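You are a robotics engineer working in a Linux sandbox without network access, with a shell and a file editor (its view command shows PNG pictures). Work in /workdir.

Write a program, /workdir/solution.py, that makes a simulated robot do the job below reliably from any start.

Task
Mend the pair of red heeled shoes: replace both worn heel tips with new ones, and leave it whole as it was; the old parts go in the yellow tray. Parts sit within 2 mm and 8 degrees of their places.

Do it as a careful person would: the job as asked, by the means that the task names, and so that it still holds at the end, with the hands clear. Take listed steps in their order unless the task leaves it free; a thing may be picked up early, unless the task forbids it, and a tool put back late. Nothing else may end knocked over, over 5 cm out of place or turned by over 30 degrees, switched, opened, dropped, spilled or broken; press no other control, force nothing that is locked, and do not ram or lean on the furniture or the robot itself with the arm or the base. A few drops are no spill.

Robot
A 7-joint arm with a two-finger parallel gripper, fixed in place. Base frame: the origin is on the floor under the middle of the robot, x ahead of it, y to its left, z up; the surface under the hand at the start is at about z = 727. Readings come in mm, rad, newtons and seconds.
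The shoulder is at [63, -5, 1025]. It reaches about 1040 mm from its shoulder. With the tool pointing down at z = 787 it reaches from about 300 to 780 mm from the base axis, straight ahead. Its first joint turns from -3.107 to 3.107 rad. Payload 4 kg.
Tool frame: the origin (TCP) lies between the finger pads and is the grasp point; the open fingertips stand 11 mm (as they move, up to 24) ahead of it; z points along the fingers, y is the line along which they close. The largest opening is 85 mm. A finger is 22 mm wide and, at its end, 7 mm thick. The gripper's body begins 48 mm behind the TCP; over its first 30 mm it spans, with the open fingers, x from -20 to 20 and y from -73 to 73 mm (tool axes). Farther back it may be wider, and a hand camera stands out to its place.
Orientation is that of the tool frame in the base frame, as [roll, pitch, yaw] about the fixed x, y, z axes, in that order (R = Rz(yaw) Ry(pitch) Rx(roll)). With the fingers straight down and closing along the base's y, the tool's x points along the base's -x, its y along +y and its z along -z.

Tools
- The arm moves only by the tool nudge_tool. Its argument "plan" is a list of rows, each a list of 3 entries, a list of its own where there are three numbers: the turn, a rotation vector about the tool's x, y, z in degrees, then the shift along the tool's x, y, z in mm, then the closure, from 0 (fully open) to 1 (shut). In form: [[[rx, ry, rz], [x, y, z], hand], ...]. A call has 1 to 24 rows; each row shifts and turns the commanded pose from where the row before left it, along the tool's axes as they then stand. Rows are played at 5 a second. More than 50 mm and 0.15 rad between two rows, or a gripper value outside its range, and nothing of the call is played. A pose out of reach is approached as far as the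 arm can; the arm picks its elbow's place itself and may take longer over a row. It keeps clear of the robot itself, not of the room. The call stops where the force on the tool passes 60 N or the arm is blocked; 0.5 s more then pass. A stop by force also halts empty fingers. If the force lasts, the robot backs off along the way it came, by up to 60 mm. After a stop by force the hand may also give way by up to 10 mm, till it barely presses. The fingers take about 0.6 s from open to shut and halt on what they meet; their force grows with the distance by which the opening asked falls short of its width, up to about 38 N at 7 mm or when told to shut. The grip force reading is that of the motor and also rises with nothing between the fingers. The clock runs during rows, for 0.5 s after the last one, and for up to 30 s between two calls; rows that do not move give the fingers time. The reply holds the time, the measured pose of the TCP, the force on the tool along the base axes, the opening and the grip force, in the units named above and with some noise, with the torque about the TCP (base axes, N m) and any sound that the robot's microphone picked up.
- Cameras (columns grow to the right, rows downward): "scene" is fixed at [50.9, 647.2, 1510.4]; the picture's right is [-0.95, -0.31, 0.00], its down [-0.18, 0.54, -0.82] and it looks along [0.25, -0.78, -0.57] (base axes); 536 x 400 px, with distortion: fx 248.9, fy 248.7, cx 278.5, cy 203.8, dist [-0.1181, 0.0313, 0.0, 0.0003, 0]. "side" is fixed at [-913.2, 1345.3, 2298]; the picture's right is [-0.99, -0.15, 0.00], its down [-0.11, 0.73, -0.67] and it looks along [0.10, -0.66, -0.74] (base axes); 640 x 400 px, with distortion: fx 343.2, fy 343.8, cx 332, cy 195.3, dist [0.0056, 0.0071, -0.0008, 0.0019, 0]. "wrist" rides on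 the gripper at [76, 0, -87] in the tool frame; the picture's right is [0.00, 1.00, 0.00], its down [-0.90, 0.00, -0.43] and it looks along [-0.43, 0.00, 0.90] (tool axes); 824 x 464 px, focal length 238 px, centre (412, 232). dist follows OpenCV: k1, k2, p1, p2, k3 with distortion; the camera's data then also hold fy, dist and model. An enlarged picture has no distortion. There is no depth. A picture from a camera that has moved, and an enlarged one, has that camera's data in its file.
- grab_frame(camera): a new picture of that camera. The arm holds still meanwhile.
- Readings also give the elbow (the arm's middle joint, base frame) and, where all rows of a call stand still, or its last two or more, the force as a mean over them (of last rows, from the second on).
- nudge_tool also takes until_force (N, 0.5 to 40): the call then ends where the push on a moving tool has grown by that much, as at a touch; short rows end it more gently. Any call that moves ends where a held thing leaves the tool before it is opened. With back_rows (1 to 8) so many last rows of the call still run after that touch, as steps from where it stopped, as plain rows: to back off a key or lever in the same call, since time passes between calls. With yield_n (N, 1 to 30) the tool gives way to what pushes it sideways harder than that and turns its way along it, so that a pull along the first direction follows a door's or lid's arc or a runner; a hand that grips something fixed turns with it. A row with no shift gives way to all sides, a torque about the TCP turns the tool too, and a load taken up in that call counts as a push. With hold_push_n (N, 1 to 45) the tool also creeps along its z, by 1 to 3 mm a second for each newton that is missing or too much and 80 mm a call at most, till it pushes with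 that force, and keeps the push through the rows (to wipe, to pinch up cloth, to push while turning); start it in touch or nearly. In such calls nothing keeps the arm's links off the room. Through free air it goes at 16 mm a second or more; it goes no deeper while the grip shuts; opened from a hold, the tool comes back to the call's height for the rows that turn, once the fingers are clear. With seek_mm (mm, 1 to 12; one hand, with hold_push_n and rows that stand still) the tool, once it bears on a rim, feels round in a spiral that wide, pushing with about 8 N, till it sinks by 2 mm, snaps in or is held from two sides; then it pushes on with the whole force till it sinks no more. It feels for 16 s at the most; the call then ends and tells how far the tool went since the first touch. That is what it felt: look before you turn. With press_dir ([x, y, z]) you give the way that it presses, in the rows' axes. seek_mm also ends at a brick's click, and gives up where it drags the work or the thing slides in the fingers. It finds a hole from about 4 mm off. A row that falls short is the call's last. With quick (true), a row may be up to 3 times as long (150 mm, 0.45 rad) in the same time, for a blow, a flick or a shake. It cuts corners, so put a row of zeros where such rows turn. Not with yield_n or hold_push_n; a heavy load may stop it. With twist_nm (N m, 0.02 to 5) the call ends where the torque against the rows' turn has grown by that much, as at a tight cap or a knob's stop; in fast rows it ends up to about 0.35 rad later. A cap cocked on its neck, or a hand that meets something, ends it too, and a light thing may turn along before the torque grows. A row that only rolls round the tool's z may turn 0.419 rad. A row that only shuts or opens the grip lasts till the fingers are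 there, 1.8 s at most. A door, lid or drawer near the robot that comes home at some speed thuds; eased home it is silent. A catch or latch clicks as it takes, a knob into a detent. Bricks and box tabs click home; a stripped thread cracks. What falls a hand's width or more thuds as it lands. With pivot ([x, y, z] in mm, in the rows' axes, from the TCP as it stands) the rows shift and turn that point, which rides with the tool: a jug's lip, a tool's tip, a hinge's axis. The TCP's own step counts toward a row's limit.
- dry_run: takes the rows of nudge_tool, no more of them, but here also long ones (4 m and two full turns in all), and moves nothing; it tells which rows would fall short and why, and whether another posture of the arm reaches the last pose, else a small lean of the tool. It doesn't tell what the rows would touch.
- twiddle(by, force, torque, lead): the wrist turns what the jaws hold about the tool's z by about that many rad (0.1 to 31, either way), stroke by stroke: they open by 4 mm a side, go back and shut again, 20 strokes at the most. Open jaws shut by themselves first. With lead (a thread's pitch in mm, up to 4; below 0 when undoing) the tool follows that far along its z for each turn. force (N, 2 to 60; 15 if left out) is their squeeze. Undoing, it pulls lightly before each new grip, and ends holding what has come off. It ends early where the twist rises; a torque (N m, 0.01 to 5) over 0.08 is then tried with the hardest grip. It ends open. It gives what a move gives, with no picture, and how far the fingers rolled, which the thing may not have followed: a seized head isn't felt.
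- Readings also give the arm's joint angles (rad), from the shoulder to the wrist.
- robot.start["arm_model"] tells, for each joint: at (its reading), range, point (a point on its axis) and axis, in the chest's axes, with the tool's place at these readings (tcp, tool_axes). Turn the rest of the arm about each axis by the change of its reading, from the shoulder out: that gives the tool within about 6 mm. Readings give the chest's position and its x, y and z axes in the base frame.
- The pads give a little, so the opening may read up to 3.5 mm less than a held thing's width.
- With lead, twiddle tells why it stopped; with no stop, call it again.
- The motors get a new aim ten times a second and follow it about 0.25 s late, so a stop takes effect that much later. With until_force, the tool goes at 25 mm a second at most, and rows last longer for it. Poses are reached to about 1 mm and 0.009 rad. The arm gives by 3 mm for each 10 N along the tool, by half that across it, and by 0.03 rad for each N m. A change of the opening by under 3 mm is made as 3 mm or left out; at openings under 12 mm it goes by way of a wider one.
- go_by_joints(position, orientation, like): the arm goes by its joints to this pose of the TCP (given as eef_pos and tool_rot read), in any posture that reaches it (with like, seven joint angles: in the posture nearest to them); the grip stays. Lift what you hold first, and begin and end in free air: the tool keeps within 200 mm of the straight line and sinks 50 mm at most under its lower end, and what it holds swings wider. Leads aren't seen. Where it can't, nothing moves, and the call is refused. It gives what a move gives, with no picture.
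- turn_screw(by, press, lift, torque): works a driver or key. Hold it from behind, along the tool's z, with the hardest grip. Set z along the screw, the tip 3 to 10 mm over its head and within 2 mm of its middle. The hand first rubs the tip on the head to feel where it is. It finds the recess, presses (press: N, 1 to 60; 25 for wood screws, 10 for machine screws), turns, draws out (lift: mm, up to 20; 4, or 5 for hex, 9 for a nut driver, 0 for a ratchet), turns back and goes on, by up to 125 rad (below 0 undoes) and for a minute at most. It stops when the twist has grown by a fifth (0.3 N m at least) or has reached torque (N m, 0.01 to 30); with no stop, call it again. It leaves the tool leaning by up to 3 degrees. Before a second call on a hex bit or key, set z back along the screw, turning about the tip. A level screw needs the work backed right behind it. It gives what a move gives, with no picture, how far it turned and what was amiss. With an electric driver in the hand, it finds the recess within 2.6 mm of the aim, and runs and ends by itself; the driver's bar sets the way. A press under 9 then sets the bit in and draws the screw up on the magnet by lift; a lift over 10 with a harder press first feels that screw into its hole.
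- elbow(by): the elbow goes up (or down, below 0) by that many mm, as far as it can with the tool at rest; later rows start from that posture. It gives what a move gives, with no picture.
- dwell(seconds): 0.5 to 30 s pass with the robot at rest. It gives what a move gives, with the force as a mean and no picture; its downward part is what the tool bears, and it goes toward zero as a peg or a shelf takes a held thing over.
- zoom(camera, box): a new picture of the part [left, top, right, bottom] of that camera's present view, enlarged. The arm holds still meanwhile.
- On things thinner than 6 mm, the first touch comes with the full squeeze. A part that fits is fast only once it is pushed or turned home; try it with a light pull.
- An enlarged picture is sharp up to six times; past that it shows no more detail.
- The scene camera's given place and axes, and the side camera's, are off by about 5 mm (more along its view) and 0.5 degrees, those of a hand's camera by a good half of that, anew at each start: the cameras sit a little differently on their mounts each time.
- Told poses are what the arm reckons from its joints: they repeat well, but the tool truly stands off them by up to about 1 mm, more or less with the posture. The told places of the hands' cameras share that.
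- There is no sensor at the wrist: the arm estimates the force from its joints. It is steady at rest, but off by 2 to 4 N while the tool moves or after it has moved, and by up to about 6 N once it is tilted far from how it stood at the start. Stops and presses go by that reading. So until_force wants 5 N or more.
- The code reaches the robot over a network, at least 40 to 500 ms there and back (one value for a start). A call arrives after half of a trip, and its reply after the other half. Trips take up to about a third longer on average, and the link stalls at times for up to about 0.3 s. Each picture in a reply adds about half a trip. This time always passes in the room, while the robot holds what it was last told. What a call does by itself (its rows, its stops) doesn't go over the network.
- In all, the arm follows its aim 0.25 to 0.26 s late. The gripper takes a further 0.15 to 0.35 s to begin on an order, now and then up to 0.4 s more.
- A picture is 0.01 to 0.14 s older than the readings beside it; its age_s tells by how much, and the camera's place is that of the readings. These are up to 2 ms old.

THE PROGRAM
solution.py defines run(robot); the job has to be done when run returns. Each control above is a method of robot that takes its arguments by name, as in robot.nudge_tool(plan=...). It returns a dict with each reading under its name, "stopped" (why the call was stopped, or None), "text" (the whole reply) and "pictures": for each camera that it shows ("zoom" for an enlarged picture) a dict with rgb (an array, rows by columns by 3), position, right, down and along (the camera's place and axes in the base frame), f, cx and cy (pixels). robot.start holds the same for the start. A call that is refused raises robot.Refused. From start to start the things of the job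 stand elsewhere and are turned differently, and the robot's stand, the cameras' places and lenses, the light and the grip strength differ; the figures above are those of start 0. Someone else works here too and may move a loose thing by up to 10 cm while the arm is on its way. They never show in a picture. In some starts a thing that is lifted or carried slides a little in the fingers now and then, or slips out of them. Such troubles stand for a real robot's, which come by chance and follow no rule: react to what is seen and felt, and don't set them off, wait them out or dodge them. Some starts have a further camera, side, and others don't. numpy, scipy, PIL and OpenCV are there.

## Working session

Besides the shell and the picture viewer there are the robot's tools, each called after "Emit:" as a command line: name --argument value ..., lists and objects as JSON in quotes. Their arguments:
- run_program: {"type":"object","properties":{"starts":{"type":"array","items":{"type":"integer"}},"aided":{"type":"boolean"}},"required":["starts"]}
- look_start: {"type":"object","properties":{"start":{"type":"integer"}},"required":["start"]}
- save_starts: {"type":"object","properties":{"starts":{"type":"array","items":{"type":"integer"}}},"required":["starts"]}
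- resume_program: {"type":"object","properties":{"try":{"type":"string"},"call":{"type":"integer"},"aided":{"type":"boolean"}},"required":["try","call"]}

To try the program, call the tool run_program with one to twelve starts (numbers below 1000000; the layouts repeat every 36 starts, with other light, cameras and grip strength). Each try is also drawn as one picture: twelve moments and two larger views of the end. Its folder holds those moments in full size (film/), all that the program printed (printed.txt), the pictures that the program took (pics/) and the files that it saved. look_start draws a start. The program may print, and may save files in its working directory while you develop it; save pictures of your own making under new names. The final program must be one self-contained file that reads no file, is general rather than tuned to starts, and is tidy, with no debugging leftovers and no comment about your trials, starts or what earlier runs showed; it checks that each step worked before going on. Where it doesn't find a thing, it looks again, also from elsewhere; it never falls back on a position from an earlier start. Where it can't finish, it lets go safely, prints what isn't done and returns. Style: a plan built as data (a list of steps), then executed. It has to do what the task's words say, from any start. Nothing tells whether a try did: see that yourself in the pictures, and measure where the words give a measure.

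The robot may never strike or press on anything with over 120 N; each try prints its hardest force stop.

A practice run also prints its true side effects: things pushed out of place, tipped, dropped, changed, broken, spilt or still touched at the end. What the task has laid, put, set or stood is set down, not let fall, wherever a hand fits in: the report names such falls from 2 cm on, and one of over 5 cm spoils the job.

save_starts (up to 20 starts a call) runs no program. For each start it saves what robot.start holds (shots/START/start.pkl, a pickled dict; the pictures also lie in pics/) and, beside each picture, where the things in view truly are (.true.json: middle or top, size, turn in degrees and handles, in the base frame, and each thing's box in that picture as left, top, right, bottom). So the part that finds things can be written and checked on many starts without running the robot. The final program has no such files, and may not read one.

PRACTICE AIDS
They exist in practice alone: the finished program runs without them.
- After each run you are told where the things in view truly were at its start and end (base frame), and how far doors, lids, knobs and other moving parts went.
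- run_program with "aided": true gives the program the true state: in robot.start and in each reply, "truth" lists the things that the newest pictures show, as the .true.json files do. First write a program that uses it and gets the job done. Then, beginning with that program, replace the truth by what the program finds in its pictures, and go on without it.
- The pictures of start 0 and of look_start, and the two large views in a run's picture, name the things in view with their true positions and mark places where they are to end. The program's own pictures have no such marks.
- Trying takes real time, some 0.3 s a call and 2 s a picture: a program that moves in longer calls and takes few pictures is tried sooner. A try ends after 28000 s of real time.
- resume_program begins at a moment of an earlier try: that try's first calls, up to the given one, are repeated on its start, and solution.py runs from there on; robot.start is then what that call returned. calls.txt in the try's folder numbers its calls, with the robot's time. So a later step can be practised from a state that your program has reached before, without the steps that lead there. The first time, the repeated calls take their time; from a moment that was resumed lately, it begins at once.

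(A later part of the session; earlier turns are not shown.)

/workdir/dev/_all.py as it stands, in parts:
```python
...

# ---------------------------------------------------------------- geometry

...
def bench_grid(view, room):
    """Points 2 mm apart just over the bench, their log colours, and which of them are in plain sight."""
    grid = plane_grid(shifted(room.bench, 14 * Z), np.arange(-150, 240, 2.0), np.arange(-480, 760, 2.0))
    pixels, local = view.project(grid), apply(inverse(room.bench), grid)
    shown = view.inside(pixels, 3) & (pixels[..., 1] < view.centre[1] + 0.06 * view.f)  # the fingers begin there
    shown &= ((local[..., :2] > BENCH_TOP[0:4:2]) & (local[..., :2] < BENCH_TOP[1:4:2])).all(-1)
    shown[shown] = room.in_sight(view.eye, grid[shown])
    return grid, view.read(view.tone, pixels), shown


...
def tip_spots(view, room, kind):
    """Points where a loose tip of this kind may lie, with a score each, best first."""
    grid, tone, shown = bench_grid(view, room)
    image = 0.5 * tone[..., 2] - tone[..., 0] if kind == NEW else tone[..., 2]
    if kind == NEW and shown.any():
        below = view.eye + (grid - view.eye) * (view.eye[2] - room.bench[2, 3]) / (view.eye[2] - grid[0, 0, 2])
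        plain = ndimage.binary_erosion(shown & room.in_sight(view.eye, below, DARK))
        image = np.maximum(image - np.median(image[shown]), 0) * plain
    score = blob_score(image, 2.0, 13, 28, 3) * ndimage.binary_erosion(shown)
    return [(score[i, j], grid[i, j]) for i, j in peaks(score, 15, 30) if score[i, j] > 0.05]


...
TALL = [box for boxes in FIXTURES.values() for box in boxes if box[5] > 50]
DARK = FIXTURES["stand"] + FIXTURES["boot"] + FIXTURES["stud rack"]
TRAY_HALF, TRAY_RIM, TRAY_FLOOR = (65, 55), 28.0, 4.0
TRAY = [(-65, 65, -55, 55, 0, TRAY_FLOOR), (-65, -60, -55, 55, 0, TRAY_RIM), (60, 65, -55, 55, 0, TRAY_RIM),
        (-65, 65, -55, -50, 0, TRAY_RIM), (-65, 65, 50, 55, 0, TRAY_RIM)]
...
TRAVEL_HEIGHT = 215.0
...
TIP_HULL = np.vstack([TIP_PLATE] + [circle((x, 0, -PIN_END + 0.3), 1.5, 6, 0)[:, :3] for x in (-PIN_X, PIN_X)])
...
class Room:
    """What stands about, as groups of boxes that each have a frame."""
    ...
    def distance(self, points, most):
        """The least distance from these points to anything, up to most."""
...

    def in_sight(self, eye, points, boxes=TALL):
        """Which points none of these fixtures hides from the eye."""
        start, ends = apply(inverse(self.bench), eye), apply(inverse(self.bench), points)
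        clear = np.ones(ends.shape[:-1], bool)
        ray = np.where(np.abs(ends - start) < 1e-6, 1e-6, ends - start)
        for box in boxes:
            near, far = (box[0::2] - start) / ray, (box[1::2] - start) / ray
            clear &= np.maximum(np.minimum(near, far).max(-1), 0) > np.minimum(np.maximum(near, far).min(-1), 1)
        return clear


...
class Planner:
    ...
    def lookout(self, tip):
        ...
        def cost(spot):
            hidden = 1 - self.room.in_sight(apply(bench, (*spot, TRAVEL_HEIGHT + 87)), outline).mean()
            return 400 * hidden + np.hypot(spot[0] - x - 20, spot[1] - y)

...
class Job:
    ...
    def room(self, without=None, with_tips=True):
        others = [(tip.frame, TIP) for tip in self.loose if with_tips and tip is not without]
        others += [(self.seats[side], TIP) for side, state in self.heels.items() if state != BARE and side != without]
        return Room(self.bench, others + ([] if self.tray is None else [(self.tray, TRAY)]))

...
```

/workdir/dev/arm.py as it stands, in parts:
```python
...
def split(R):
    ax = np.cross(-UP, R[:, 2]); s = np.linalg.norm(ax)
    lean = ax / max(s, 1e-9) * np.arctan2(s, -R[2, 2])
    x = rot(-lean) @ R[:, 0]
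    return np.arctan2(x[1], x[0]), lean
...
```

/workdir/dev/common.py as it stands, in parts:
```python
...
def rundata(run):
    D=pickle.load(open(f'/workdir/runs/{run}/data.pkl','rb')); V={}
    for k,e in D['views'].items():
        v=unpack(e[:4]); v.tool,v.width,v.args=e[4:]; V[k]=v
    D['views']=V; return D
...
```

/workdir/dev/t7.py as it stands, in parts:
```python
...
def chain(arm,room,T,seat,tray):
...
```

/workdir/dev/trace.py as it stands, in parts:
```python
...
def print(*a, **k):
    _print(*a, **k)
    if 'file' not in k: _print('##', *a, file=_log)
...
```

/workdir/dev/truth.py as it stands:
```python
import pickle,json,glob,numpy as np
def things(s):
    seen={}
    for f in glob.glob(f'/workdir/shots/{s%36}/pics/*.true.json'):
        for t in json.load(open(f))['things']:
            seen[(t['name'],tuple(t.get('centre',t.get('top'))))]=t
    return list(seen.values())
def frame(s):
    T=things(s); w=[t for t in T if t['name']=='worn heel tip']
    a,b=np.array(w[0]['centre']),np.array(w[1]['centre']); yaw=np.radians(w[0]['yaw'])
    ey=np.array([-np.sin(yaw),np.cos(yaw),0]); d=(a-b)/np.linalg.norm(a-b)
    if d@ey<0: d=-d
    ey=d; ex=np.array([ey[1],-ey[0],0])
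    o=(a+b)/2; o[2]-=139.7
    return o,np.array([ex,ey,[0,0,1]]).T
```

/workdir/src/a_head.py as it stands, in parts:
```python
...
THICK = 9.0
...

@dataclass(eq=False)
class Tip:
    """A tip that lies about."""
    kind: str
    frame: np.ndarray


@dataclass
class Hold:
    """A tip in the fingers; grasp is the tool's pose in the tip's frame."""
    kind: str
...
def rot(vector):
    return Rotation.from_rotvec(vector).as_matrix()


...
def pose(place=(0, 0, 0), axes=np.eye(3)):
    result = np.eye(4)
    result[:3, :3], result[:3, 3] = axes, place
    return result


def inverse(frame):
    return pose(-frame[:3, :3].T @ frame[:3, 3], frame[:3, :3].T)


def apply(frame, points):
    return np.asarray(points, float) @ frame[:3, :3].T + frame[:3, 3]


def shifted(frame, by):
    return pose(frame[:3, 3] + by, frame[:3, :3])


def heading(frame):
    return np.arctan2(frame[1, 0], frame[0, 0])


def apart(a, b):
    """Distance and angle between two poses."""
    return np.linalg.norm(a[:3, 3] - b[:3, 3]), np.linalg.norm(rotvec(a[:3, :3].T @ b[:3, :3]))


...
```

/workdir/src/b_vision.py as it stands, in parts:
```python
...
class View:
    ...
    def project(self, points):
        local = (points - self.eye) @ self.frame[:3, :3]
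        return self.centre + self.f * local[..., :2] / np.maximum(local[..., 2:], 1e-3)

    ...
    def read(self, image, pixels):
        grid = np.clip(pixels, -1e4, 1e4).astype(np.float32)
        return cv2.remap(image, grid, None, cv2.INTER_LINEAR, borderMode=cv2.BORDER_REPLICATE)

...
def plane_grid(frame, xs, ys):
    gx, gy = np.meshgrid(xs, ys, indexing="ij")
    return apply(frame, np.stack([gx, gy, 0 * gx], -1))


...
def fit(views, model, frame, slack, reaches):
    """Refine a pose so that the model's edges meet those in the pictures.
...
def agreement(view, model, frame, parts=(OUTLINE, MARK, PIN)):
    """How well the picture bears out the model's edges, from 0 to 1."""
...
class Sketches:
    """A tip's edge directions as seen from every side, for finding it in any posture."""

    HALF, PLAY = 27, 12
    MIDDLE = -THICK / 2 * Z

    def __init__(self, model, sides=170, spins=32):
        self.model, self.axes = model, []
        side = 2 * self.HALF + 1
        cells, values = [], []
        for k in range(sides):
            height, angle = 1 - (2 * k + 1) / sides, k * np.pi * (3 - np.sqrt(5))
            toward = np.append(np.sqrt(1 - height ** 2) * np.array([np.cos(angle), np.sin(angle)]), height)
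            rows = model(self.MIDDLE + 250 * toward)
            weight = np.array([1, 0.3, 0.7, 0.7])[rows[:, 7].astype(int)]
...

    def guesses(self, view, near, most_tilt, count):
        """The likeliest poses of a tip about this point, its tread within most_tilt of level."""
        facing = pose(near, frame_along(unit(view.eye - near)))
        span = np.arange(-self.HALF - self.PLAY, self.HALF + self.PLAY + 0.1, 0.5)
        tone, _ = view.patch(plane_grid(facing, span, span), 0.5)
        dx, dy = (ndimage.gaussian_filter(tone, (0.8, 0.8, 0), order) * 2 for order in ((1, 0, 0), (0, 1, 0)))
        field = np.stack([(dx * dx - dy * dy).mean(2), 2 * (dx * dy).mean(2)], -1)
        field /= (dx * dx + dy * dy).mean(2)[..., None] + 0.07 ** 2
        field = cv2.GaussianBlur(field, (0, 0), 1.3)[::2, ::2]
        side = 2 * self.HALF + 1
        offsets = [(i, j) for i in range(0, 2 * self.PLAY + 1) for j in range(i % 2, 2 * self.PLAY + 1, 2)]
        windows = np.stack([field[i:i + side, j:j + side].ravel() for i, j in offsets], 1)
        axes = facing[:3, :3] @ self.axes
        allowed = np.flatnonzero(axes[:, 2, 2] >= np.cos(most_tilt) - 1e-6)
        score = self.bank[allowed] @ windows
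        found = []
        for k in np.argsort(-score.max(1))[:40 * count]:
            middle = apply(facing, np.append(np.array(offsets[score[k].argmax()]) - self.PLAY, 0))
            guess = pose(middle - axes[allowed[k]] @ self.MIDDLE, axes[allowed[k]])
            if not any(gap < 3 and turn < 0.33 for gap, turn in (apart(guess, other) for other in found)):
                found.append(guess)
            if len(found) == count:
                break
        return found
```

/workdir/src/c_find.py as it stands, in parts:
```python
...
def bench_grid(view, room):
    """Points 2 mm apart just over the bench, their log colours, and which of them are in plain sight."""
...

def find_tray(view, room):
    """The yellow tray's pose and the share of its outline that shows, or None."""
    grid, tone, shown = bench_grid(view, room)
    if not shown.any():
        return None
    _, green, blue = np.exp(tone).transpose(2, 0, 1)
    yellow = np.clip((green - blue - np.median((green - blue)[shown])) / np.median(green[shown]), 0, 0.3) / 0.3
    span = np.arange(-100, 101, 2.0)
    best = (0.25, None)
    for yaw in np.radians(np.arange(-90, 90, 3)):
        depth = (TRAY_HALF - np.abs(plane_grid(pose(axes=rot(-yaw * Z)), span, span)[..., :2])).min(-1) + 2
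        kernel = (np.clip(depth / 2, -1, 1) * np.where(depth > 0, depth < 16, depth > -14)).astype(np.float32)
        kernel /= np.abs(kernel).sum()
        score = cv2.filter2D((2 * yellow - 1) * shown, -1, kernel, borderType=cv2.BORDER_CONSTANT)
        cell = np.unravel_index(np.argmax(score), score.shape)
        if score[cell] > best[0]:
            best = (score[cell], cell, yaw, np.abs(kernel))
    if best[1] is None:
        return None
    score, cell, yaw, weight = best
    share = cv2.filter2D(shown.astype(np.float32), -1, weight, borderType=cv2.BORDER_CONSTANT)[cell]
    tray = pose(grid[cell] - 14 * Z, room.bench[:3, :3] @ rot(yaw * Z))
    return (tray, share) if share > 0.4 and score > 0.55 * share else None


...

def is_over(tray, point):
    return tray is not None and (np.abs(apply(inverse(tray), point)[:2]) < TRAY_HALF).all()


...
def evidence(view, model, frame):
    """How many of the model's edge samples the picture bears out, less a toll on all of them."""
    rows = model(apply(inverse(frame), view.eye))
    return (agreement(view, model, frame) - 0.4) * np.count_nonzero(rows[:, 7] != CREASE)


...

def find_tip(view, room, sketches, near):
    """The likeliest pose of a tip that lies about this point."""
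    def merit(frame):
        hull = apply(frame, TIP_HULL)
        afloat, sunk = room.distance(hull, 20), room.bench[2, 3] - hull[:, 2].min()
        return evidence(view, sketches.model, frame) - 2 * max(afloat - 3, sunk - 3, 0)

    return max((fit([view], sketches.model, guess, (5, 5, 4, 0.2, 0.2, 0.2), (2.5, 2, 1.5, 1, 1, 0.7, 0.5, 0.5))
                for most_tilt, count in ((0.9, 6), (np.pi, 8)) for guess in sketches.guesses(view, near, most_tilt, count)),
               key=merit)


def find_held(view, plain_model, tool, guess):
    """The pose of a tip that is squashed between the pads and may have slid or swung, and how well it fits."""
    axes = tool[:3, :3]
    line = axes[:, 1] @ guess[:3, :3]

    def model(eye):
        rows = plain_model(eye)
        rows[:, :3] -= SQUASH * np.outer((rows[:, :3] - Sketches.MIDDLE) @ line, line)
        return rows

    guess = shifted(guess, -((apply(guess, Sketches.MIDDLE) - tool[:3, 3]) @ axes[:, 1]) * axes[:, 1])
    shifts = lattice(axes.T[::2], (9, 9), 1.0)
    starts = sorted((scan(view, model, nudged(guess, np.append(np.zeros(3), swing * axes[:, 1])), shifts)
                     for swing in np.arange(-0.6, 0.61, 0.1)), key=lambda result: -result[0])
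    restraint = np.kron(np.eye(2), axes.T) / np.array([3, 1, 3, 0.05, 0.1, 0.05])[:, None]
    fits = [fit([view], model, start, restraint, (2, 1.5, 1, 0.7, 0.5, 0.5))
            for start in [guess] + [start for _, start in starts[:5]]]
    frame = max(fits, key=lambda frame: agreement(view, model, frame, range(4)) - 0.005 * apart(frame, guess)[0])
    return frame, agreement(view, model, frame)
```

```bash
cd /workdir && cut -c1-200 runs/020_start23/log.txt | sed -n '/press_home 1/,/fit_new_tip -1/p' | cut -c1-150; for s in 17 11; do echo; cut -c1-200 runs/020_start$s/log.txt | sed -n '/fit_new_tip 1/,/locate_tray/p' | grep -v "look_closely\|search\|examine.*-> Tip\|measure_held\|  ! \|pick_up\|set_down" ; done
```

```text
130  291.9   press_home 1
134  302.5       ! stopped in row 10: the force on the tool changed by as much as was asked; the commanded po [] F [ 0.6 -0.9  0.9] w 0.0 <[ -0.5  51.
135  304.1       ! None [] F [-0.5 -2.1  7.9] w 0.0 <[ -0.4  51.5 177.2] [-180.   -0.    0.]> aim z -3.90 
136  305.5       ! None [] F [-2.4 -5.7 13.9] w 0.0 <[ -0.8  51.3 176. ] [180.   0.   0.]> aim z -6.70 
137  306.9       ! None [] F [-1.9 -6.9 18. ] w 0.0 <[ -0.7  51.3 175. ] [180.   0.  -0.]> aim z -9.70 
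138  308.4       ! None ['heard: snap'] F [-2.7 -8.4 22.4] w 0.0 <[ -0.7  51.4 173.3] [180.  -0.  -0.]> aim z -12.00 
142  313.6   read_heel 1 -> (new, <[  0.   52.1 149.3] [-0.  0. -0.]>)
142  313.6 fit_new_tip -1

 68   89.9 fit_new_tip 1
 71   95.2         find_tip <[-54.7  88.3  19.6] [ 36.  -0. -91.]> agree 0.82 tone 3.96
 74   98.5           find_tip <[-56.1  88.3  18. ] [ 36.  -0. -91.]> agree 0.92 tone 4.08
 74   98.5     grasp_for 1.17 46.00 <[-60.   88.4  33.8] [-180.   21.  179.]> [ 0.   6.1 15.1] lean 15 yaw -90 0.0s
 78  109.8         find_tip <[-55.9  88.7  16.6] [ 35.   2. -90.]> agree 0.90 tone 4.02
 78  109.8     close_on new <[-55.9  88.7  16.6] [ 35.   2. -90.]> <[-59.6  88.1  32.4] [178.  20. 179.]>
 81  115.1       held [ 1.8  0.3 16.6] [11.7 11.9 89.6] w 32.7
 83  116.9         find_held moved (0.74, 0.03) agree 0.89
 83  116.9       held [ 1.1  0.1 16.5] [12.1 10.1 89.5] w 32.7
 83  116.9   insert 1
 86  123.8     read_heel 1 -> (bare, <[ -0.3  51.8 149.1] [-0.  0. -0.]>)
 87  123.8         find_held moved (0.78, 0.03) agree 0.88
 87  123.8       held [ 1.6  0.1 15.9] [13.7  9.4 89.2] w 32.7
 89  137.1     SEEK ['mean force: [0.85, 1.79, 14.11]', 'the tool went since the first touch: [-0.7, 0.0, -7.1]', 'stopped in row 3: it sank and bears again, or is held from two sides; the commanded p
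 91  140.7   press_home 1
100  154.9   read_heel 1 -> (new, <[  0.3  51.9 150.7] [ 0. -0.  0.]>)
100  154.9 fit_new_tip -1
105  158.9         find_tip <[  -5.7 -205.5   13.2] [-144.   -1.  -87.]> agree 0.82 tone 4.67
105  158.9     examine new [ -10. -206.   14.] -> None
108  161.9         find_tip <[177.6 147.9  18.7] [ -1.  -1. -93.]> agree 0.93 tone 4.27
111  163.5           find_tip <[177.3 148.2  19.3] [  0.  -1. -93.]> agree 0.95 tone 4.34
111  163.5     grasp_for 15.13 52.82 <[163.2 155.7  29.9] [-180.   38.  140.]> [ -6.7 -14.4  10.8] lean 38 yaw -128 27.5s
116  202.5         find_tip <[175.9 148.7  21.2] [ -1.  -0. -93.]> agree 0.80 tone 3.73
116  202.5     close_on new <[175.9 148.7  21.2] [ -1.  -0. -93.]> <[162.2 156.3  32.2] [-179.   37.  140.]>
119  208.0       held [-5.2  2.7 17.9] [-41.4 -19.9 122.3] w 38.8
121  209.8         find_held moved (13.55, 0.03) agree 0.71
121  209.8       held [-12.1   0.7  29.4] [-39.6 -20.6 122.2] w 38.8
121  209.8   lay_aside <[  0.  -52.  149.8] [0. 0. 0.]>
123  212.8         find_held moved (3.80, 0.59) agree 0.63
123  212.8       held [-8.6  0.6 27.9] [-74.4 -41.  110.8] w 38.8
123  212.8     place_on_bench 4.85 50.80 <[-15.4 222.3  34.3] [-158.   39. -103.]>  0.4s
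134  238.6         find_tip <[ -3.3 248.2  16. ] [-35.   1.  10.]> agree 0.94 tone 3.92
137  240.2           find_tip <[ -3.3 248.3  16.3] [-35.   1.  10.]> agree 0.93 tone 3.84
137  240.2     grasp_for 3.32 46.00 <[ -4.  254.   31.3] [179. -25. -80.]> [ 0.  -4.1 15.5] lean 10 yaw -90 0.0s
140  246.7         find_tip <[ -4.3 248.4  16.4] [-35.   1.  10.]> agree 0.90 tone 3.67
140  246.7     close_on new <[ -4.3 248.4  16.4] [-35.   1.  10.]> <[ -5.  253.9  31.4] [179. -25. -79.]>
143  251.7       held [-1.5 -0.4 16.6] [-8.2 -7.9 89.7] w 32.3
145  253.5         find_held moved (1.47, 0.03) agree 0.86
145  253.5       held [-1.  -0.1 15.3] [-8.1 -9.9 89.6] w 32.3
145  253.5   lay_aside <[  0.  -52.  149.8] [0. 0. 0.]>
147  256.6         find_held moved (0.09, 0.01) agree 0.86
147  256.6       held [-0.9 -0.1 15.2] [ -8.2 -10.2  89.6] w 32.3
147  256.6     place_on_bench 0.31 44.30 <[  0.7 236.1  36.2] [179.  12. -84.]>  0.2s
156  271.5         find_tip <[  1.1 240.1  19.7] [-4.  2.  7.]> agree 0.98 tone 4.24
158  271.5           find_tip <[  0.8 239.9  19.8] [0. 1. 7.]> agree 0.98 tone 4.26
158  271.5     grasp_for 0.00 46.00 <[  4.2 240.2  35.6] [-180.    1.    7.]> [ 3.  -0.  15.9] lean 0 yaw -0 0.0s
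161  276.1         find_tip <[ -0.1 239.9  20. ] [-1. -0.  7.]> agree 0.95 tone 3.96
161  276.1     close_on new <[ -0.1 239.9  20. ] [-1. -0.  7.]> <[  2.8 240.4  35.9] [179.  -0.   7.]>
164  280.8       held [-3.4 -0.2 16.1] [-0.1  0.1 -0. ] w 32.3
166  282.6         find_held moved (0.98, 0.01) agree 0.89
166  282.6       held [-4.1 -0.  16.7] [ 0.4  0.4 -0.1] w 32.3
166  282.6   insert -1
169  288.0     read_heel -1 -> (bare, <[ -0.5 -52.2 149.5] [-0.  0.  0.]>)
170  288.0         find_held moved (0.41, 0.01) agree 0.87
170  288.0       held [-3.9  0.  16.4] [ 0.6 -0.1 -0.3] w 32.3
172  295.1     SEEK ['mean force: [-1.02, -0.42, 11.62]', 'the tool went since the first touch: [-0.3, 0.0, -10.0]', 'heard: snap', 'stopped in row 3: it sank and bears again, or is held from two side
176  300.2   read_heel -1 -> (new, <[  0.  -52.1 150.2] [-0.  0. -0.]>)
178  302.0   locate_tray -> view

 64   88.6 fit_new_tip 1
 67   94.2         find_tip <[-67.8 180.5  15.9] [ 36.   0. -64.]> agree 0.93 tone 4.33
 70   97.2           find_tip <[-67.8 180.8  15.9] [ 35.   0. -64.]> agree 0.93 tone 4.31
 70   97.2     grasp_for 5.05 46.00 <[-72.9 178.3  30.9] [-180.  -25.   26.]> [-0.   4.1 15.5] lean 10 yaw 90 0.1s
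 73  103.4         find_tip <[-68.6 180.6  16.3] [ 35.   0. -63.]> agree 0.93 tone 4.21
 73  103.4     close_on new <[-68.6 180.6  16.3] [ 35.   0. -63.]> <[-73.6 178.   31.3] [-180.  -25.   26.]>
 76  108.9       held [-0.7 -0.2 16.4] [  7.9  -7.7 -89.6] w 32.4
 78  110.9         find_held moved (0.73, 0.01) agree 0.87
 78  110.9       held [-0.9  0.1 15.8] [  7.5  -8.3 -89.5] w 32.4
 78  110.9   insert 1
 81  118.0     read_heel 1 -> (bare, <[ -1.   52.5 149. ] [ 0. -0.  0.]>)
 82  118.0         find_held moved (0.25, 0.02) agree 0.83
 82  118.0       held [-0.8  0.1 15.6] [  7.9  -9.2 -89.5] w 32.4
 84  125.7     SEEK ['mean force: [-1.72, -1.06, 11.86]', 'the tool went since the first touch: [-0.1, -0.3, -7.6]', 'heard: snap', 'stopped in row 3: it sank and bears again, or is held from two side
 88  133.6   read_heel 1 -> (new, <[  0.   52.2 149. ] [-0. -0.  0.]>)
 88  133.6 fit_new_tip -1
 93  140.2         find_tip <[-60.8 -30.3  18.3] [  -1.    0. -160.]> agree 0.93 tone 4.45
 96  142.8           find_tip <[-60.9 -30.2  18.8] [  -1.    1. -160.]> agree 0.95 tone 4.37
 96  142.8     grasp_for 10.47 46.00 <[-69.7 -33.7  33.6] [ 179.   16. -161.]> [ 9.1 -0.  15.1] lean 15 yaw 0 0.9s
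 99  153.8         find_tip <[-62.  -31.   19.8] [  -0.   -1. -160.]> agree 0.91 tone 4.49
 99  153.8     close_on new <[-62.  -31.   19.8] [  -0.   -1. -160.]> <[-70.2 -34.   35. ] [ 180.   14. -160.]>
102  159.2       held [-4.5  0.3 16.6] [ -0.  -15.2   0.2] w 32.4
104  161.2         find_held moved (1.14, 0.03) agree 0.79
104  161.2       held [-4.1  0.5 15.5] [  1.2 -15.3  -0.6] w 32.4
104  161.2   lay_aside <[  0.  -52.  149.8] [0. 0. 0.]>
106  164.8         find_held moved (0.71, 0.02) agree 0.80
106  164.8       held [-3.7  0.7 15. ] [  0.5 -15.3  -0.1] w 32.4
106  164.8     place_on_bench 2.06 44.40 <[-67.5 240.   35. ] [180.  15. 174.]>  0.1s
117  193.0         find_tip <[-56.7 239.4  18.8] [  1.   2. 174.]> agree 0.96 tone 4.43
120  195.3           find_tip <[-56.6 239.5  19. ] [  1.   2. 174.]> agree 0.96 tone 4.45
120  195.3     grasp_for 0.00 46.00 <[-57.1 239.8  34.9] [-178.   -1.  -96.]> [ 0.   0.  15.9] lean 0 yaw 90 0.0s
123  202.8         find_tip <[-66.3 252.6  22.9] [ 40.  -8. 176.]> agree 0.38 tone 4.66
123  202.8     examine new [-56.5 239.5  14.5] 0.72 -> None
## Trying again: the tip is no longer where it lay.
123  202.8 fit_new_tip -1
127  210.2         find_tip <[ 25.8 250.6  14.9] [-54.  89.  86.]> agree 0.92 tone 4.36
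130  213.0           find_tip <[ 25.6 250.2  13.1] [-133.   88.    7.]> agree 0.85 tone 4.38
130  213.0     grasp_for 11.38 46.00 <[ 18.5 255.6  30.1] [-178.  -46.  -42.]> [-17.2   0.    8.5] lean 45 yaw 180 0.4s
133  220.5         find_tip <[ 25.  249.9  14.5] [-10.  89. 130.]> agree 0.79 tone 4.32
133  220.5     close_on new <[ 25.  249.9  14.5] [-10.  89. 130.]> <[ 18.7 255.2  31.8] [-180.  -44.  -41.]>
136  226.2       held [-6.6  0.2 18.4] [-68.5  -0.2 166.5] w 32.4
138  228.1         find_held moved (0.86, 0.01) agree 0.91
138  228.1       held [-6.   0.1 17.9] [-68.5  -0.4 165.9] w 32.4
138  228.1   lay_aside <[  0.  -52.  149.8] [0. 0. 0.]>
140  231.7         find_held moved (0.59, 0.02) agree 0.92
140  231.7       held [-6.3 -0.  18.4] [  68.6    0.1 -166. ] w 32.4
140  231.7     place_on_bench 2.04 44.40 <[-16.9 253.7  30. ] [180.  45. 144.]>  0.2s
151  256.6         find_tip <[ -3.1 245.4  19. ] [  2.   2. -36.]> agree 0.97 tone 4.47
153  256.6           find_tip <[ -3.1 245.3  19.1] [  2.   3. -36.]> agree 0.97 tone 4.41
153  256.6     grasp_for 0.11 46.00 <[ -2.  244.   34.8] [-178.   -2.  -36.]> [ 1.   0.  15.8] lean 5 yaw 0 0.0s
156  263.7         find_tip <[ -4.  245.3  18.9] [  0.   0. -36.]> agree 0.95 tone 4.41
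156  263.7     close_on new <[ -4.  245.3  18.9] [  0.   0. -36.]> <[ -3.2 244.6  34.6] [-180.   -5.  -36.]>
159  269.6       held [-2.8 -0.2 15.8] [ 0.2  4.9 -0.2] w 32.4
161  271.5         find_held moved (0.50, 0.01) agree 0.90
161  271.5       held [-2.9  0.1 15.4] [0.5 5.1 0.1] w 32.4
161  271.5   insert -1
164  278.4     read_heel -1 -> (bare, <[ -0.2 -52.  149.5] [ 0.  0. -0.]>)
165  278.4         find_held moved (0.15, 0.02) agree 0.87
165  278.4       held [-2.8  0.1 15.3] [-0.6  5.3  0.4] w 32.4
167  287.6     SEEK ['mean force: [-1.52, -1.27, 10.78]', 'the tool went since the first touch: [-0.6, -0.7, -11.2]', 'heard: snap', 'stopped in row 3: it sank and bears again, or is held from two sid
171  293.8   read_heel -1 -> (new, <[  0.  -52.2 149.3] [-0. -0. -0.]>)
173  296.9   locate_tray -> view
```

```bash
cd /workdir && python - <<'E'
import re
def sub(f,a,b,n=1):
    s=open(f).read(); assert s.count(a)==n,(f,a,s.count(a)); open(f,'w').write(s.replace(a,b))
def between(f,a,b,new):
    s=open(f).read(); i=s.index(a); j=s.index(b,i) if b else len(s); open(f,'w').write(s[:i]+new+s[j:])
# --- sketches by tilt bands
f='src/b_vision.py'
sub(f,'''    MIDDLE = -THICK / 2 * Z
''','''    MIDDLE = -THICK / 2 * Z
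    TILTS = ((0, 0.9, 6), (0.9, 2.0, 6), (2.0, 2.85, 2), (2.85, np.pi, 4))  # from, to, and guesses in that range
''')
sub(f,'''    def guesses(self, view, near, most_tilt, count):
        """The likeliest poses of a tip about this point, its tread within most_tilt of level."""''','''    def guesses(self, view, near):
        """The likeliest poses of a tip about this point, some for each way that it may lie."""''')
between(f,'''        allowed = np.flatnonzero''',None,'''        tilt, score = np.arccos(np.clip(axes[:, 2, 2], -1, 1)), self.bank @ windows
        ranking = np.argsort(-score.max(1))
        for least, most, count in self.TILTS:
            found = []
            for k in ranking[(least <= tilt[ranking]) & (tilt[ranking] <= most)]:
                middle = apply(facing, np.append(np.array(offsets[score[k].argmax()]) - self.PLAY, 0))
                guess = pose(middle - axes[k] @ self.MIDDLE, axes[k])
                if not any(gap < 3 and turn < 0.33 for gap, turn in (apart(guess, other) for other in found)):
                    found.append(guess)
                if len(found) == count:
                    break
            yield from found


''')
f='src/c_find.py'
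sub(f,"agreement(view, model, frame) - 0.4)","agreement(view, model, frame) - 0.5)")
between(f,'def find_tip(','def find_held','''def find_tip(view, room, sketches, near, expected=()):
    """The likeliest pose of a tip that lies about this point, perhaps in one of the expected poses."""
    def merit(frame):
        hull = apply(frame, TIP_HULL)
        afloat, sunk = room.distance(hull, 20), room.bench[2, 3] - hull[:, 2].min()
        return evidence(view, sketches.model, frame) - 2 * max(afloat - 3, sunk - 3, 0)

    return max((fit([view], sketches.model, guess, (5, 5, 4, 0.2, 0.2, 0.2), (2.5, 2, 1.5, 1, 1, 0.7, 0.5, 0.5))
                for guess in itertools.chain(expected, sketches.guesses(view, near))), key=merit)


''')
between(f,'def find_tray(','def is_over','''def yellowness(tone):
    return tone[..., 1] - tone[..., 2]


def tray_pattern(points):
    """For points in the tray's frame: 1 in a band inside its outline, -1 in a band outside it, else 0."""
    depth = (TRAY_HALF - np.abs(points[..., :2])).min(-1) + 2
    return (np.clip(depth / 2, -1, 1) * (depth < 16) * (depth > -14)).astype(np.float32)


def find_tray(view, room):
    """The yellow tray, or None."""
    grid, tone, shown = bench_grid(view, room)
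    if not shown.any():
        return None
    yellow = yellowness(tone)
    image = (np.clip(yellow - np.median(yellow[shown]), 0, 0.3) - 0.05) * shown
    span = np.arange(-100, 101, 2.0)

    def best_place(yaw):
        kernel = tray_pattern(plane_grid(pose(axes=rot(-yaw * Z)), span, span))
        score = cv2.filter2D(image, -1, kernel, borderType=cv2.BORDER_CONSTANT)
        place = grid[np.unravel_index(np.argmax(score), score.shape)] - 14 * Z
        return score.max(), pose(place, room.bench[:3, :3] @ rot(yaw * Z)), np.count_nonzero(kernel)

    _, frame, whole = max(map(best_place, np.radians(np.arange(-90, 90, 3))), key=lambda result: result[0])
    pattern = tray_pattern(apply(inverse(frame), grid)) * shown
    inside, outside = yellow[pattern > 0], yellow[pattern < 0]
    if min(len(inside), len(outside)) < 0.18 * whole or np.median(inside) - np.median(outside) < 0.12:
        return None
    level = (np.median(inside) + np.median(outside)) / 2
    if min(np.mean(inside > level), np.mean(outside < level)) < 0.75:
        return None
    return Tray(frame, np.count_nonzero(pattern) / whole, level)


def tray_is_there(view, tray):
    """Whether the picture shows yellow wherever it should show the tray's rim."""
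    ticks = np.linspace(-0.8, 0.8, 9)
    rim = np.array([(a, b, 1) for side in (-1, 1) for t in ticks for a, b in ((side, t), (t, side))])
    pixels = view.project(apply(tray.frame, rim * (np.array([*TRAY_HALF, TRAY_RIM]) - 5)))
    pixels = pixels[view.inside(pixels, 3) & (pixels[:, 1] < view.centre[1] - 0.1 * view.f)]
    return len(pixels) < 4 or np.mean(yellowness(view.read(view.tone, pixels[None])) > tray.level) > 0.6


''')
sub(f,"apply(inverse(tray), point)","apply(inverse(tray.frame), point)")
sub('src/a_head.py','''@dataclass
class Hold:''','''@dataclass
class Tray:
    """The tray as seen: the share of its outline that showed, and a yellowness that parts it from the bench."""
    frame: np.ndarray
    share: float
    level: float


@dataclass
class Hold:''')
E
cd dev && cat > t14.py <<'E'
from common import *
import multiprocessing as mp
def one(run):
    try: D=rundata(run)
    except Exception as e: return []
    V=D['views']; B=D['bench']; out=[]
    if B is None: return out
    last=None
    for k,v in V.items():
        if v.args: continue
        T=inverse(B)@v.tool
        if T[2,3]>150:
            r=find_tray(v,Room(B))
            if r:
                F=inverse(B)@r.frame; e=np.linalg.norm(F[:2,3]-(23,-200)); 
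                if e<6 and r.share>.7: last=r
                out.append((run,k,'found' if e<6 and abs(heading(F))<.06 else 'BAD',T[:2,3].round(),F[:2,3].round(),round(heading(F),2),round(r.share,2)))
            else: out.append((run,k,'none' if np.linalg.norm(T[:2,3]-(-54,-200))>130 else 'MISS',T[:2,3].round()))
        elif last:
            res=[tray_is_there(v,Tray(shifted(last.frame,B[:3,:3]@d),1,last.level)) for d in ((0,0,0),(40,0,0),(-40,0,0),(0,40,0),(0,-40,0))]
            out.append((run,k,'there'+''.join(str(int(x)) for x in res)))
    return out
runs=sorted(r for r in os.listdir('/workdir/runs') if r[:3] in sys.argv[1:])
R=sum(mp.Pool(2).map(one,runs),[])
import collections; print(collections.Counter(r[2] for r in R))
for r in R:
    if r[2] in('BAD','MISS') or r[2].startswith('there0'): print(*r)
E
time python t14.py 011 017 020 | head -50
```

```text
Counter({'found': 169, 'none': 161, 'BAD': 73, 'there10111': 30, 'there11100': 25, 'there10100': 3, 'there10110': 3, 'there11101': 2, 'MISS': 1})
011_start1 5 BAD [-220.  102.] [   8. -204.] -1.57 0.96
011_start1 59 BAD [-126.   96.] [  12. -206.] -1.57 0.5
011_start1 81 BAD [-50. 132.] [  20. -220.] -0.0 0.52
011_start1 84 BAD [-31. 133.] [  18. -220.] -0.0 0.44
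011_start10 59 BAD [-26. 121.] [  18. -218.] 0.0 0.46
011_start10 82 BAD [-141.   -0.] [  10. -206.] -1.57 0.59
011_start10 85 BAD [-122.  -16.] [  10. -204.] -1.52 0.67
011_start11 76 BAD [-76.  52.] [  22. -216.] 0.0 0.81
011_start11 103 BAD [-141.    0.] [  12. -206.] -1.57 0.58
011_start12 59 BAD [-133.   79.] [  12. -204.] -1.57 0.48
011_start12 86 BAD [-140.   -4.] [  12. -204.] -1.57 0.58
011_start12 89 BAD [-120.   -2.] [  12. -204.] -1.57 0.66
011_start3 82 BAD [-141.   -1.] [   8. -206.] -1.57 0.6
011_start5 59 BAD [-139.  126.] [  10. -202.] -1.52 0.39
011_start5 81 BAD [-140.   63.] [  10. -204.] -1.52 0.48
011_start5 85 BAD [-120.   63.] [  12. -204.] -1.57 0.5
011_start5 97 BAD [-136.   62.] [  12. -204.] -1.57 0.48
011_start5 100 BAD [-124.   32.] [  12. -206.] -1.57 0.54
011_start6 5 BAD [-109.  262.] [  22. -218.] 0.05 0.78
011_start6 82 BAD [-76. -52.] [  22. -206.] 0.0 0.94
011_start6 85 BAD [-142.    1.] [  12. -206.] -1.57 0.58
011_start8 59 BAD [-27. 124.] [  18. -220.] -0.0 0.45
011_start9 96 BAD [-136.   79.] [  10. -206.] -1.57 0.5
017_start14 98 BAD [-142.   -0.] [  12. -206.] -1.57 0.58
017_start14 111 BAD [-124.   22.] [  12. -206.] -1.57 0.6
017_start15 108 BAD [-141.   48.] [  12. -206.] -1.57 0.51
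017_start17 5 BAD [-286.  147.] [  14. -196.] -0.05 0.59
017_start18 5 BAD [-263.   77.] [  42. -206.] -1.57 0.99
017_start18 109 BAD [-142.    0.] [  10. -206.] -1.57 0.57
017_start18 113 BAD [-129.  -39.] [  12. -206.] -1.57 0.61
017_start19 5 BAD [-170.   -8.] [  26. -206.] -0.0 1.0
017_start21 5 BAD [-250.   79.] [  40. -206.] -1.57 0.99
017_start21 98 BAD [-30. 127.] [  20. -220.] 0.0 0.43
017_start22 76 BAD [-112.   59.] [  10. -210.] -1.57 0.56
017_start22 102 BAD [-141.   -0.] [  10. -208.] -1.57 0.57
017_start23 98 BAD [-141.   -0.] [  12. -206.] -1.57 0.57
017_start23 110 MISS [  64. -169.]
017_start23 116 BAD [ -16. -361.] [  22. -194.] -0.0 1.0
017_start23 132 BAD [-141.   -0.] [  12. -206.] -1.57 0.57
017_start23 168 BAD [ -15. -360.] [  22. -194.] -0.0 1.0
017_start24 98 BAD [-76. -52.] [  22. -206.] 0.0 0.93
017_start25 5 BAD [-204.   87.] [  26. -206.] 0.0 1.0
017_start25 80 BAD [-118.   91.] [  12. -208.] -1.57 0.5
017_start25 126 BAD [-141.   -1.] [  12. -206.] -1.57 0.58
017_start25 129 BAD [-120.  -67.] [  12. -204.] -1.57 0.65
020_start17 5 BAD [-285.  146.] [  14. -196.] -0.05 0.6
020_start17 73 BAD [-111.   89.] [  10. -208.] 1.52 0.57
020_start17 104 BAD [-142.    0.] [  10. -206.] -1.57 0.57
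020_start21 5 BAD [-250.   79.] [  40. -206.] -1.57 0.99
real	2m3.291s
user	3m36.456s
sys	0m1.467s
```

```bash
cd /workdir && cat > dev/ed.py <<'E'
def sub(f,a,b,n=1):
    f='/workdir/'+f; s=open(f).read(); assert s.count(a)==n,(f,a,s.count(a)); open(f,'w').write(s.replace(a,b))
def between(f,a,b,new):
    f='/workdir/'+f; s=open(f).read(); i=s.index(a); j=s.index(b,i) if b else len(s); open(f,'w').write(s[:i]+new+s[j:])
A,B,C,D,E,F,G=['src/'+n+'.py' for n in 'a_head b_vision c_find d_space e_robot f_plan g_job'.split()]
E
cd dev && python - <<'E'
from ed import *
between(D,'''
    def in_sight(self''','''# ------''','''

def in_sight(eye, points, frame, boxes):
    """Which points none of these boxes hides from the eye."""
    start, ends = apply(inverse(frame), eye), apply(inverse(frame), points)
    clear = np.ones(ends.shape[:-1], bool)
    ray = np.where(np.abs(ends - start) < 1e-6, 1e-6, ends - start)
    for box in boxes:
        near, far = (box[0::2] - start) / ray, (box[1::2] - start) / ray
        clear &= np.maximum(np.minimum(near, far).max(-1), 0) > np.minimum(np.maximum(near, far).min(-1), 1)
    return clear


''')
sub(C,"room.in_sight(view.eye, grid[shown])","in_sight(view.eye, grid[shown], room.bench, TALL)")
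sub(C,"room.in_sight(view.eye, below, DARK)","in_sight(view.eye, below, room.bench, DARK)")
sub(F,"self.room.in_sight(apply(bench, (*spot, TRAVEL_HEIGHT + 87)), outline)","in_sight(apply(bench, (*spot, TRAVEL_HEIGHT + 87)), outline, bench, TALL)")
between(C,'def tray_is_there','def is_over','''def tray_misfit(view, tray):
    """The share of the picture round the tray that is yellow where it should not be, or the other way round."""
    span = np.arange(-110, 111, 4.0)
    grid = plane_grid(tray.frame, span, span)
    pixels = view.project(grid)
    shown = view.inside(pixels, 3) & (pixels[..., 1] < view.centre[1] - 0.1 * view.f)
    yellow = yellowness(view.read(view.tone, pixels)) > tray.level
    return np.count_nonzero(shown & (yellow == in_sight(view.eye, grid, tray.frame, TRAY))) / (shown.sum() + 1)


''')
E
cat > t14.py <<'E'
from common import *
import multiprocessing as mp
def one(run):
    try: D=rundata(run)
    except Exception as e: return []
    V=D['views']; B=D['bench']; out=[]
    if B is None: return out
    last=None
    for k,v in V.items():
        if v.args: continue
        T=inverse(B)@v.tool
        if T[2,3]>150:
            if not last and np.linalg.norm(T[:2,3]-(-54,-200))<60: last=find_tray(v,Room(B))
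        elif last:
            out.append([tray_misfit(v,Tray(shifted(last.frame,B[:3,:3]@d),1,last.level)) for d in ((0,0,0),(30,0,0),(-30,0,0),(0,30,0),(0,-30,0))]+list(T[:2,3]))
    return out
runs=sorted(r for r in os.listdir('/workdir/runs') if r[:3] in sys.argv[1:])
R=np.array(sum(mp.Pool(2).map(one,runs),[]))
print(np.percentile(R,[0,10,50,90,100],axis=0)); print(R[np.argsort(-R[:,0])[:5]])
E
time python t14.py 011 017 020 | head -50
```

```text
[[   0.      0.13    0.15    0.04    0.04  -13.3  -202.78]
 [   0.      0.15    0.2     0.06    0.06  -10.29 -200.95]
 [   0.01    0.2     0.23    0.22    0.21   -4.87 -199.82]
 [   0.04    0.22    0.28    0.26    0.27   53.65 -192.58]
 [   0.09    0.26    0.34    0.35    0.33   54.77 -185.83]]
[[   0.09    0.26    0.27    0.24    0.27   -5.09 -199.23]
 [   0.08    0.19    0.17    0.35    0.33   49.11 -191.06]
 [   0.07    0.24    0.27    0.27    0.27   -7.4  -199.75]
 [   0.07    0.22    0.28    0.27    0.27   -9.09 -198.89]
 [   0.06    0.23    0.28    0.27    0.27   -7.56 -192.38]]
real	0m15.618s
user	0m29.134s
sys	0m0.659s
```

```bash
cd /workdir && grep -n "tray" src/f_plan.py src/g_job.py dev/trace.py dev/t7.py | cut -c1-190; cat dev/t7.py
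```

```text
src/f_plan.py:102:        """The next grasp for a tip that is bound for this seat, or for the tray if there is none."""
src/f_plan.py:110:    def open_spots(self, near, tray):
src/f_plan.py:116:            if self.room.distance(np.vstack([ring, (ring + spot + 7 * Z) / 2]), 3) >= 3 and not is_over(tray, spot):
src/f_plan.py:121:    def place_on_bench(self, grasp, width, tray, seat):
src/f_plan.py:125:        for (spot_cost, spot), (axes, cost) in itertools.product(self.open_spots(self.arm.tool[:3, 3], tray), postures):
src/f_plan.py:136:    def place_in_tray(self, tray, grasp, width, taken):
src/f_plan.py:137:        """A spot on the tray's floor, apart from the tips already there, as the tool's pose."""
src/f_plan.py:140:            spot = apply(tray, (x, y, TRAY_FLOOR + 1))
src/f_plan.py:142:            axes = hand_axes(heading(tray) + quarter * np.pi / 2, lean * unit(np.cross(spot - self.arm.shoulder, Z)))
src/g_job.py:16:        self.bench = self.tray = self.held = self.lost_at = self.pale = None
src/g_job.py:24:        return Room(self.bench, others + ([] if self.tray is None else [(self.tray, TRAY)]))
src/g_job.py:137:    def locate_tray(self):
src/g_job.py:138:        """Find the tray, look at it from straight above, and return that picture."""
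src/g_job.py:139:        last = (20, -200) if self.tray is None else apply(inverse(self.bench), self.tray[:3, 3])[:2]
src/g_job.py:144:                found = find_tray(view, Room(self.bench))
src/g_job.py:149:                    self.tray = found[0]
src/g_job.py:151:        raise Trouble("the yellow tray is not in sight")
src/g_job.py:154:        return tip.kind == WORN and is_over(self.tray, tip.frame[:3, 3])
src/g_job.py:214:    def count_in_tray(self, most):
src/g_job.py:215:        view = self.locate_tray()
src/g_job.py:217:        return len(list(itertools.islice(self.tips_in_view(view, WORN, 0.15, lambda p: is_over(self.tray, p)), most)))
src/g_job.py:279:        choice = self.planner().place_on_bench(self.held.grasp, self.held.width, self.tray, seat)
src/g_job.py:305:    def put_in_tray(self):
src/g_job.py:306:        self.locate_tray()
src/g_job.py:308:        taken = [tip.frame for tip in self.loose if is_over(self.tray, tip.frame[:3, 3])]
src/g_job.py:309:        choice = self.planner().place_in_tray(self.tray, self.held.grasp, self.held.width, taken)
src/g_job.py:311:            raise Trouble("the tray is out of reach")
src/g_job.py:313:        if not tray_is_there(self.eye.whole(), self.tray):
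src/g_job.py:314:            raise Mishap("the tray has been moved")
src/g_job.py:375:        """See to it that every worn tip that is off its heel lies in the tray."""
src/g_job.py:379:        while self.held or self.count_in_tray(due) < due:
src/g_job.py:382:            self.put_in_tray()
src/g_job.py:408:    ("move the left worn tip to the tray", Job.remove_worn_tip, (LEFT,)),
src/g_job.py:409:    ("move the right worn tip to the tray", Job.remove_worn_tip, (RIGHT,)),
src/g_job.py:412:    ("see that the worn tips are still in the tray", Job.scrap_worn_tips, ()),
src/g_job.py:440:    print("\n".join(undone) or "Both heels have new tips, and the worn ones are in the yellow tray.")
dev/trace.py:41:        if name == 'locate_tray': _say('  tray', _f(self.tray))
dev/trace.py:44:for _n in ('find_shoes', 'remove_worn_tip', 'fit_new_tip', 'clear_hands', 'pull_off', 'put_in_tray', 'search', 'pick_up', 'lay_aside',
dev/trace.py:47:for _n in ('examine', 'read_heel', 'measure_held', 'locate_tray', 'count_in_tray', 'measure_shoes'):
dev/trace.py:59:for _n in ('grasp_for', 'grasp_to_pull', 'place_on_bench', 'place_in_tray'): _ptrace(_n)
dev/trace.py:100:        j = _job[0]; pickle.dump(dict(views=_kept, bench=j.bench, seats=j.seats, tray=j.tray), open('data.pkl', 'wb'))
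dev/t7.py:6:def chain(arm,room,T,seat,tray):
dev/t7.py:14:        arm.tool=T@g[0]; tool=P.place_on_bench(*g,tray,seat).tool
dev/t7.py:21:    tips=[t for t in things(s) if t['name']=='black heel tip']; tray=B@pose((23,-200,0))
dev/t7.py:26:        room=Room(B,[(tray,TRAY),(mk(tips[1-i],1),TIP)])
dev/t7.py:36:            t0=time.time(); c=chain(arm,room,T,seat_of(B,-1),tray)
# regrasp chains, offline
from common import *
from truth import things, frame
class Fake: pass
rng=np.random.default_rng(int(sys.argv[2]) if len(sys.argv)>2 else 0); mode=sys.argv[1]
def chain(arm,room,T,seat,tray):
    P=Planner(arm,room); out=[]
    for n in range(5):
        ch=P.grasp_for(T,seat)
        if ch.tool is None: return out+['NONE']
        c,op=ch.cost,ch.opening; G=inverse(T)@ch.tool; g=(G,np.ptp(apply(inverse(G),TIP_PLATE)[:,1]))
        out.append(f'[c{c:.1f} play{op-g[1]:.0f} lean{np.degrees(lean_of(T@g[0])):.0f} clr{room.clearance([T@g[0]],op):.1f}]')
        if P.can_seat(seat,*g): return out
        arm.tool=T@g[0]; tool=P.place_on_bench(*g,tray,seat).tool
        if tool is None: return out+['NOPLACE']
        T=tool@inverse(g[0]); out.append(f'{apply(inverse(room.bench),T[:3,3])[:2].round()} tilt{np.degrees(np.arccos(np.clip(T[2,2],-1,1))):.0f}')
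        T=shifted(T,Z*(room.bench[2,3]-apply(T,TIP_HULL)[:,2].min()))
    return out+['LOOP']
for s in range(36):
    r=Fake(); r.start=pickle.load(open(f'../shots/{s}/start.pkl','rb')); arm=Arm(r); o,R=frame(s); B=pose(o,R)
    tips=[t for t in things(s) if t['name']=='black heel tip']; tray=B@pose((23,-200,0))
    def mk(t,sg):
        A=rot(Z*np.radians(t['yaw']))@rot(X*sg*np.radians(t['tilt'])); T=pose(np.array(t['centre'])+A@Z*10.15,A)
        return shifted(T,Z*(o[2]-apply(T,TIP_HULL)[:,2].min()))
    for i,t in enumerate(tips):
        room=Room(B,[(tray,TRAY),(mk(tips[1-i],1),TIP)])
        if mode=='real': Ts=[mk(t,sg) for sg in ((1,-1) if t['tilt']>20 else (1,))]
        else:
            while True:
                a=rng.uniform(0,7); p=np.array(t['centre'])+rng.uniform(30,100)*np.array([np.cos(a),np.sin(a),0]); p[2]=o[2]
                T=stood_on(p,rot(Z*rng.uniform(0,7))@rot(X*{'down':np.pi,'tilt':.61,'up':0}[mode])); l=apply(inverse(B),p)
                if l[0]>-100 and room.distance(apply(T,TIP_PLATE)*(1,1,0)+(o[2]+6)*Z,1)>.5 and np.linalg.norm(p-tips[1-i]['centre'])>45: break
            Ts=[T]
        for T in Ts:
            if mode=='real' and room.distance(apply(T,TIP_PLATE[TIP_PLATE[:,2]>-5]),1)==0: continue
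            t0=time.time(); c=chain(arm,room,T,seat_of(B,-1),tray)
            if len(c)>1 or c[0]=='NONE' or float(c[0][2:].split()[0])>5:
                print(f"{s} {apply(inverse(B),T[:3,3]).round()} yaw {np.degrees(heading(inverse(B)@T)):.0f}",*c,f'{time.time()-t0:.1f}s')
```

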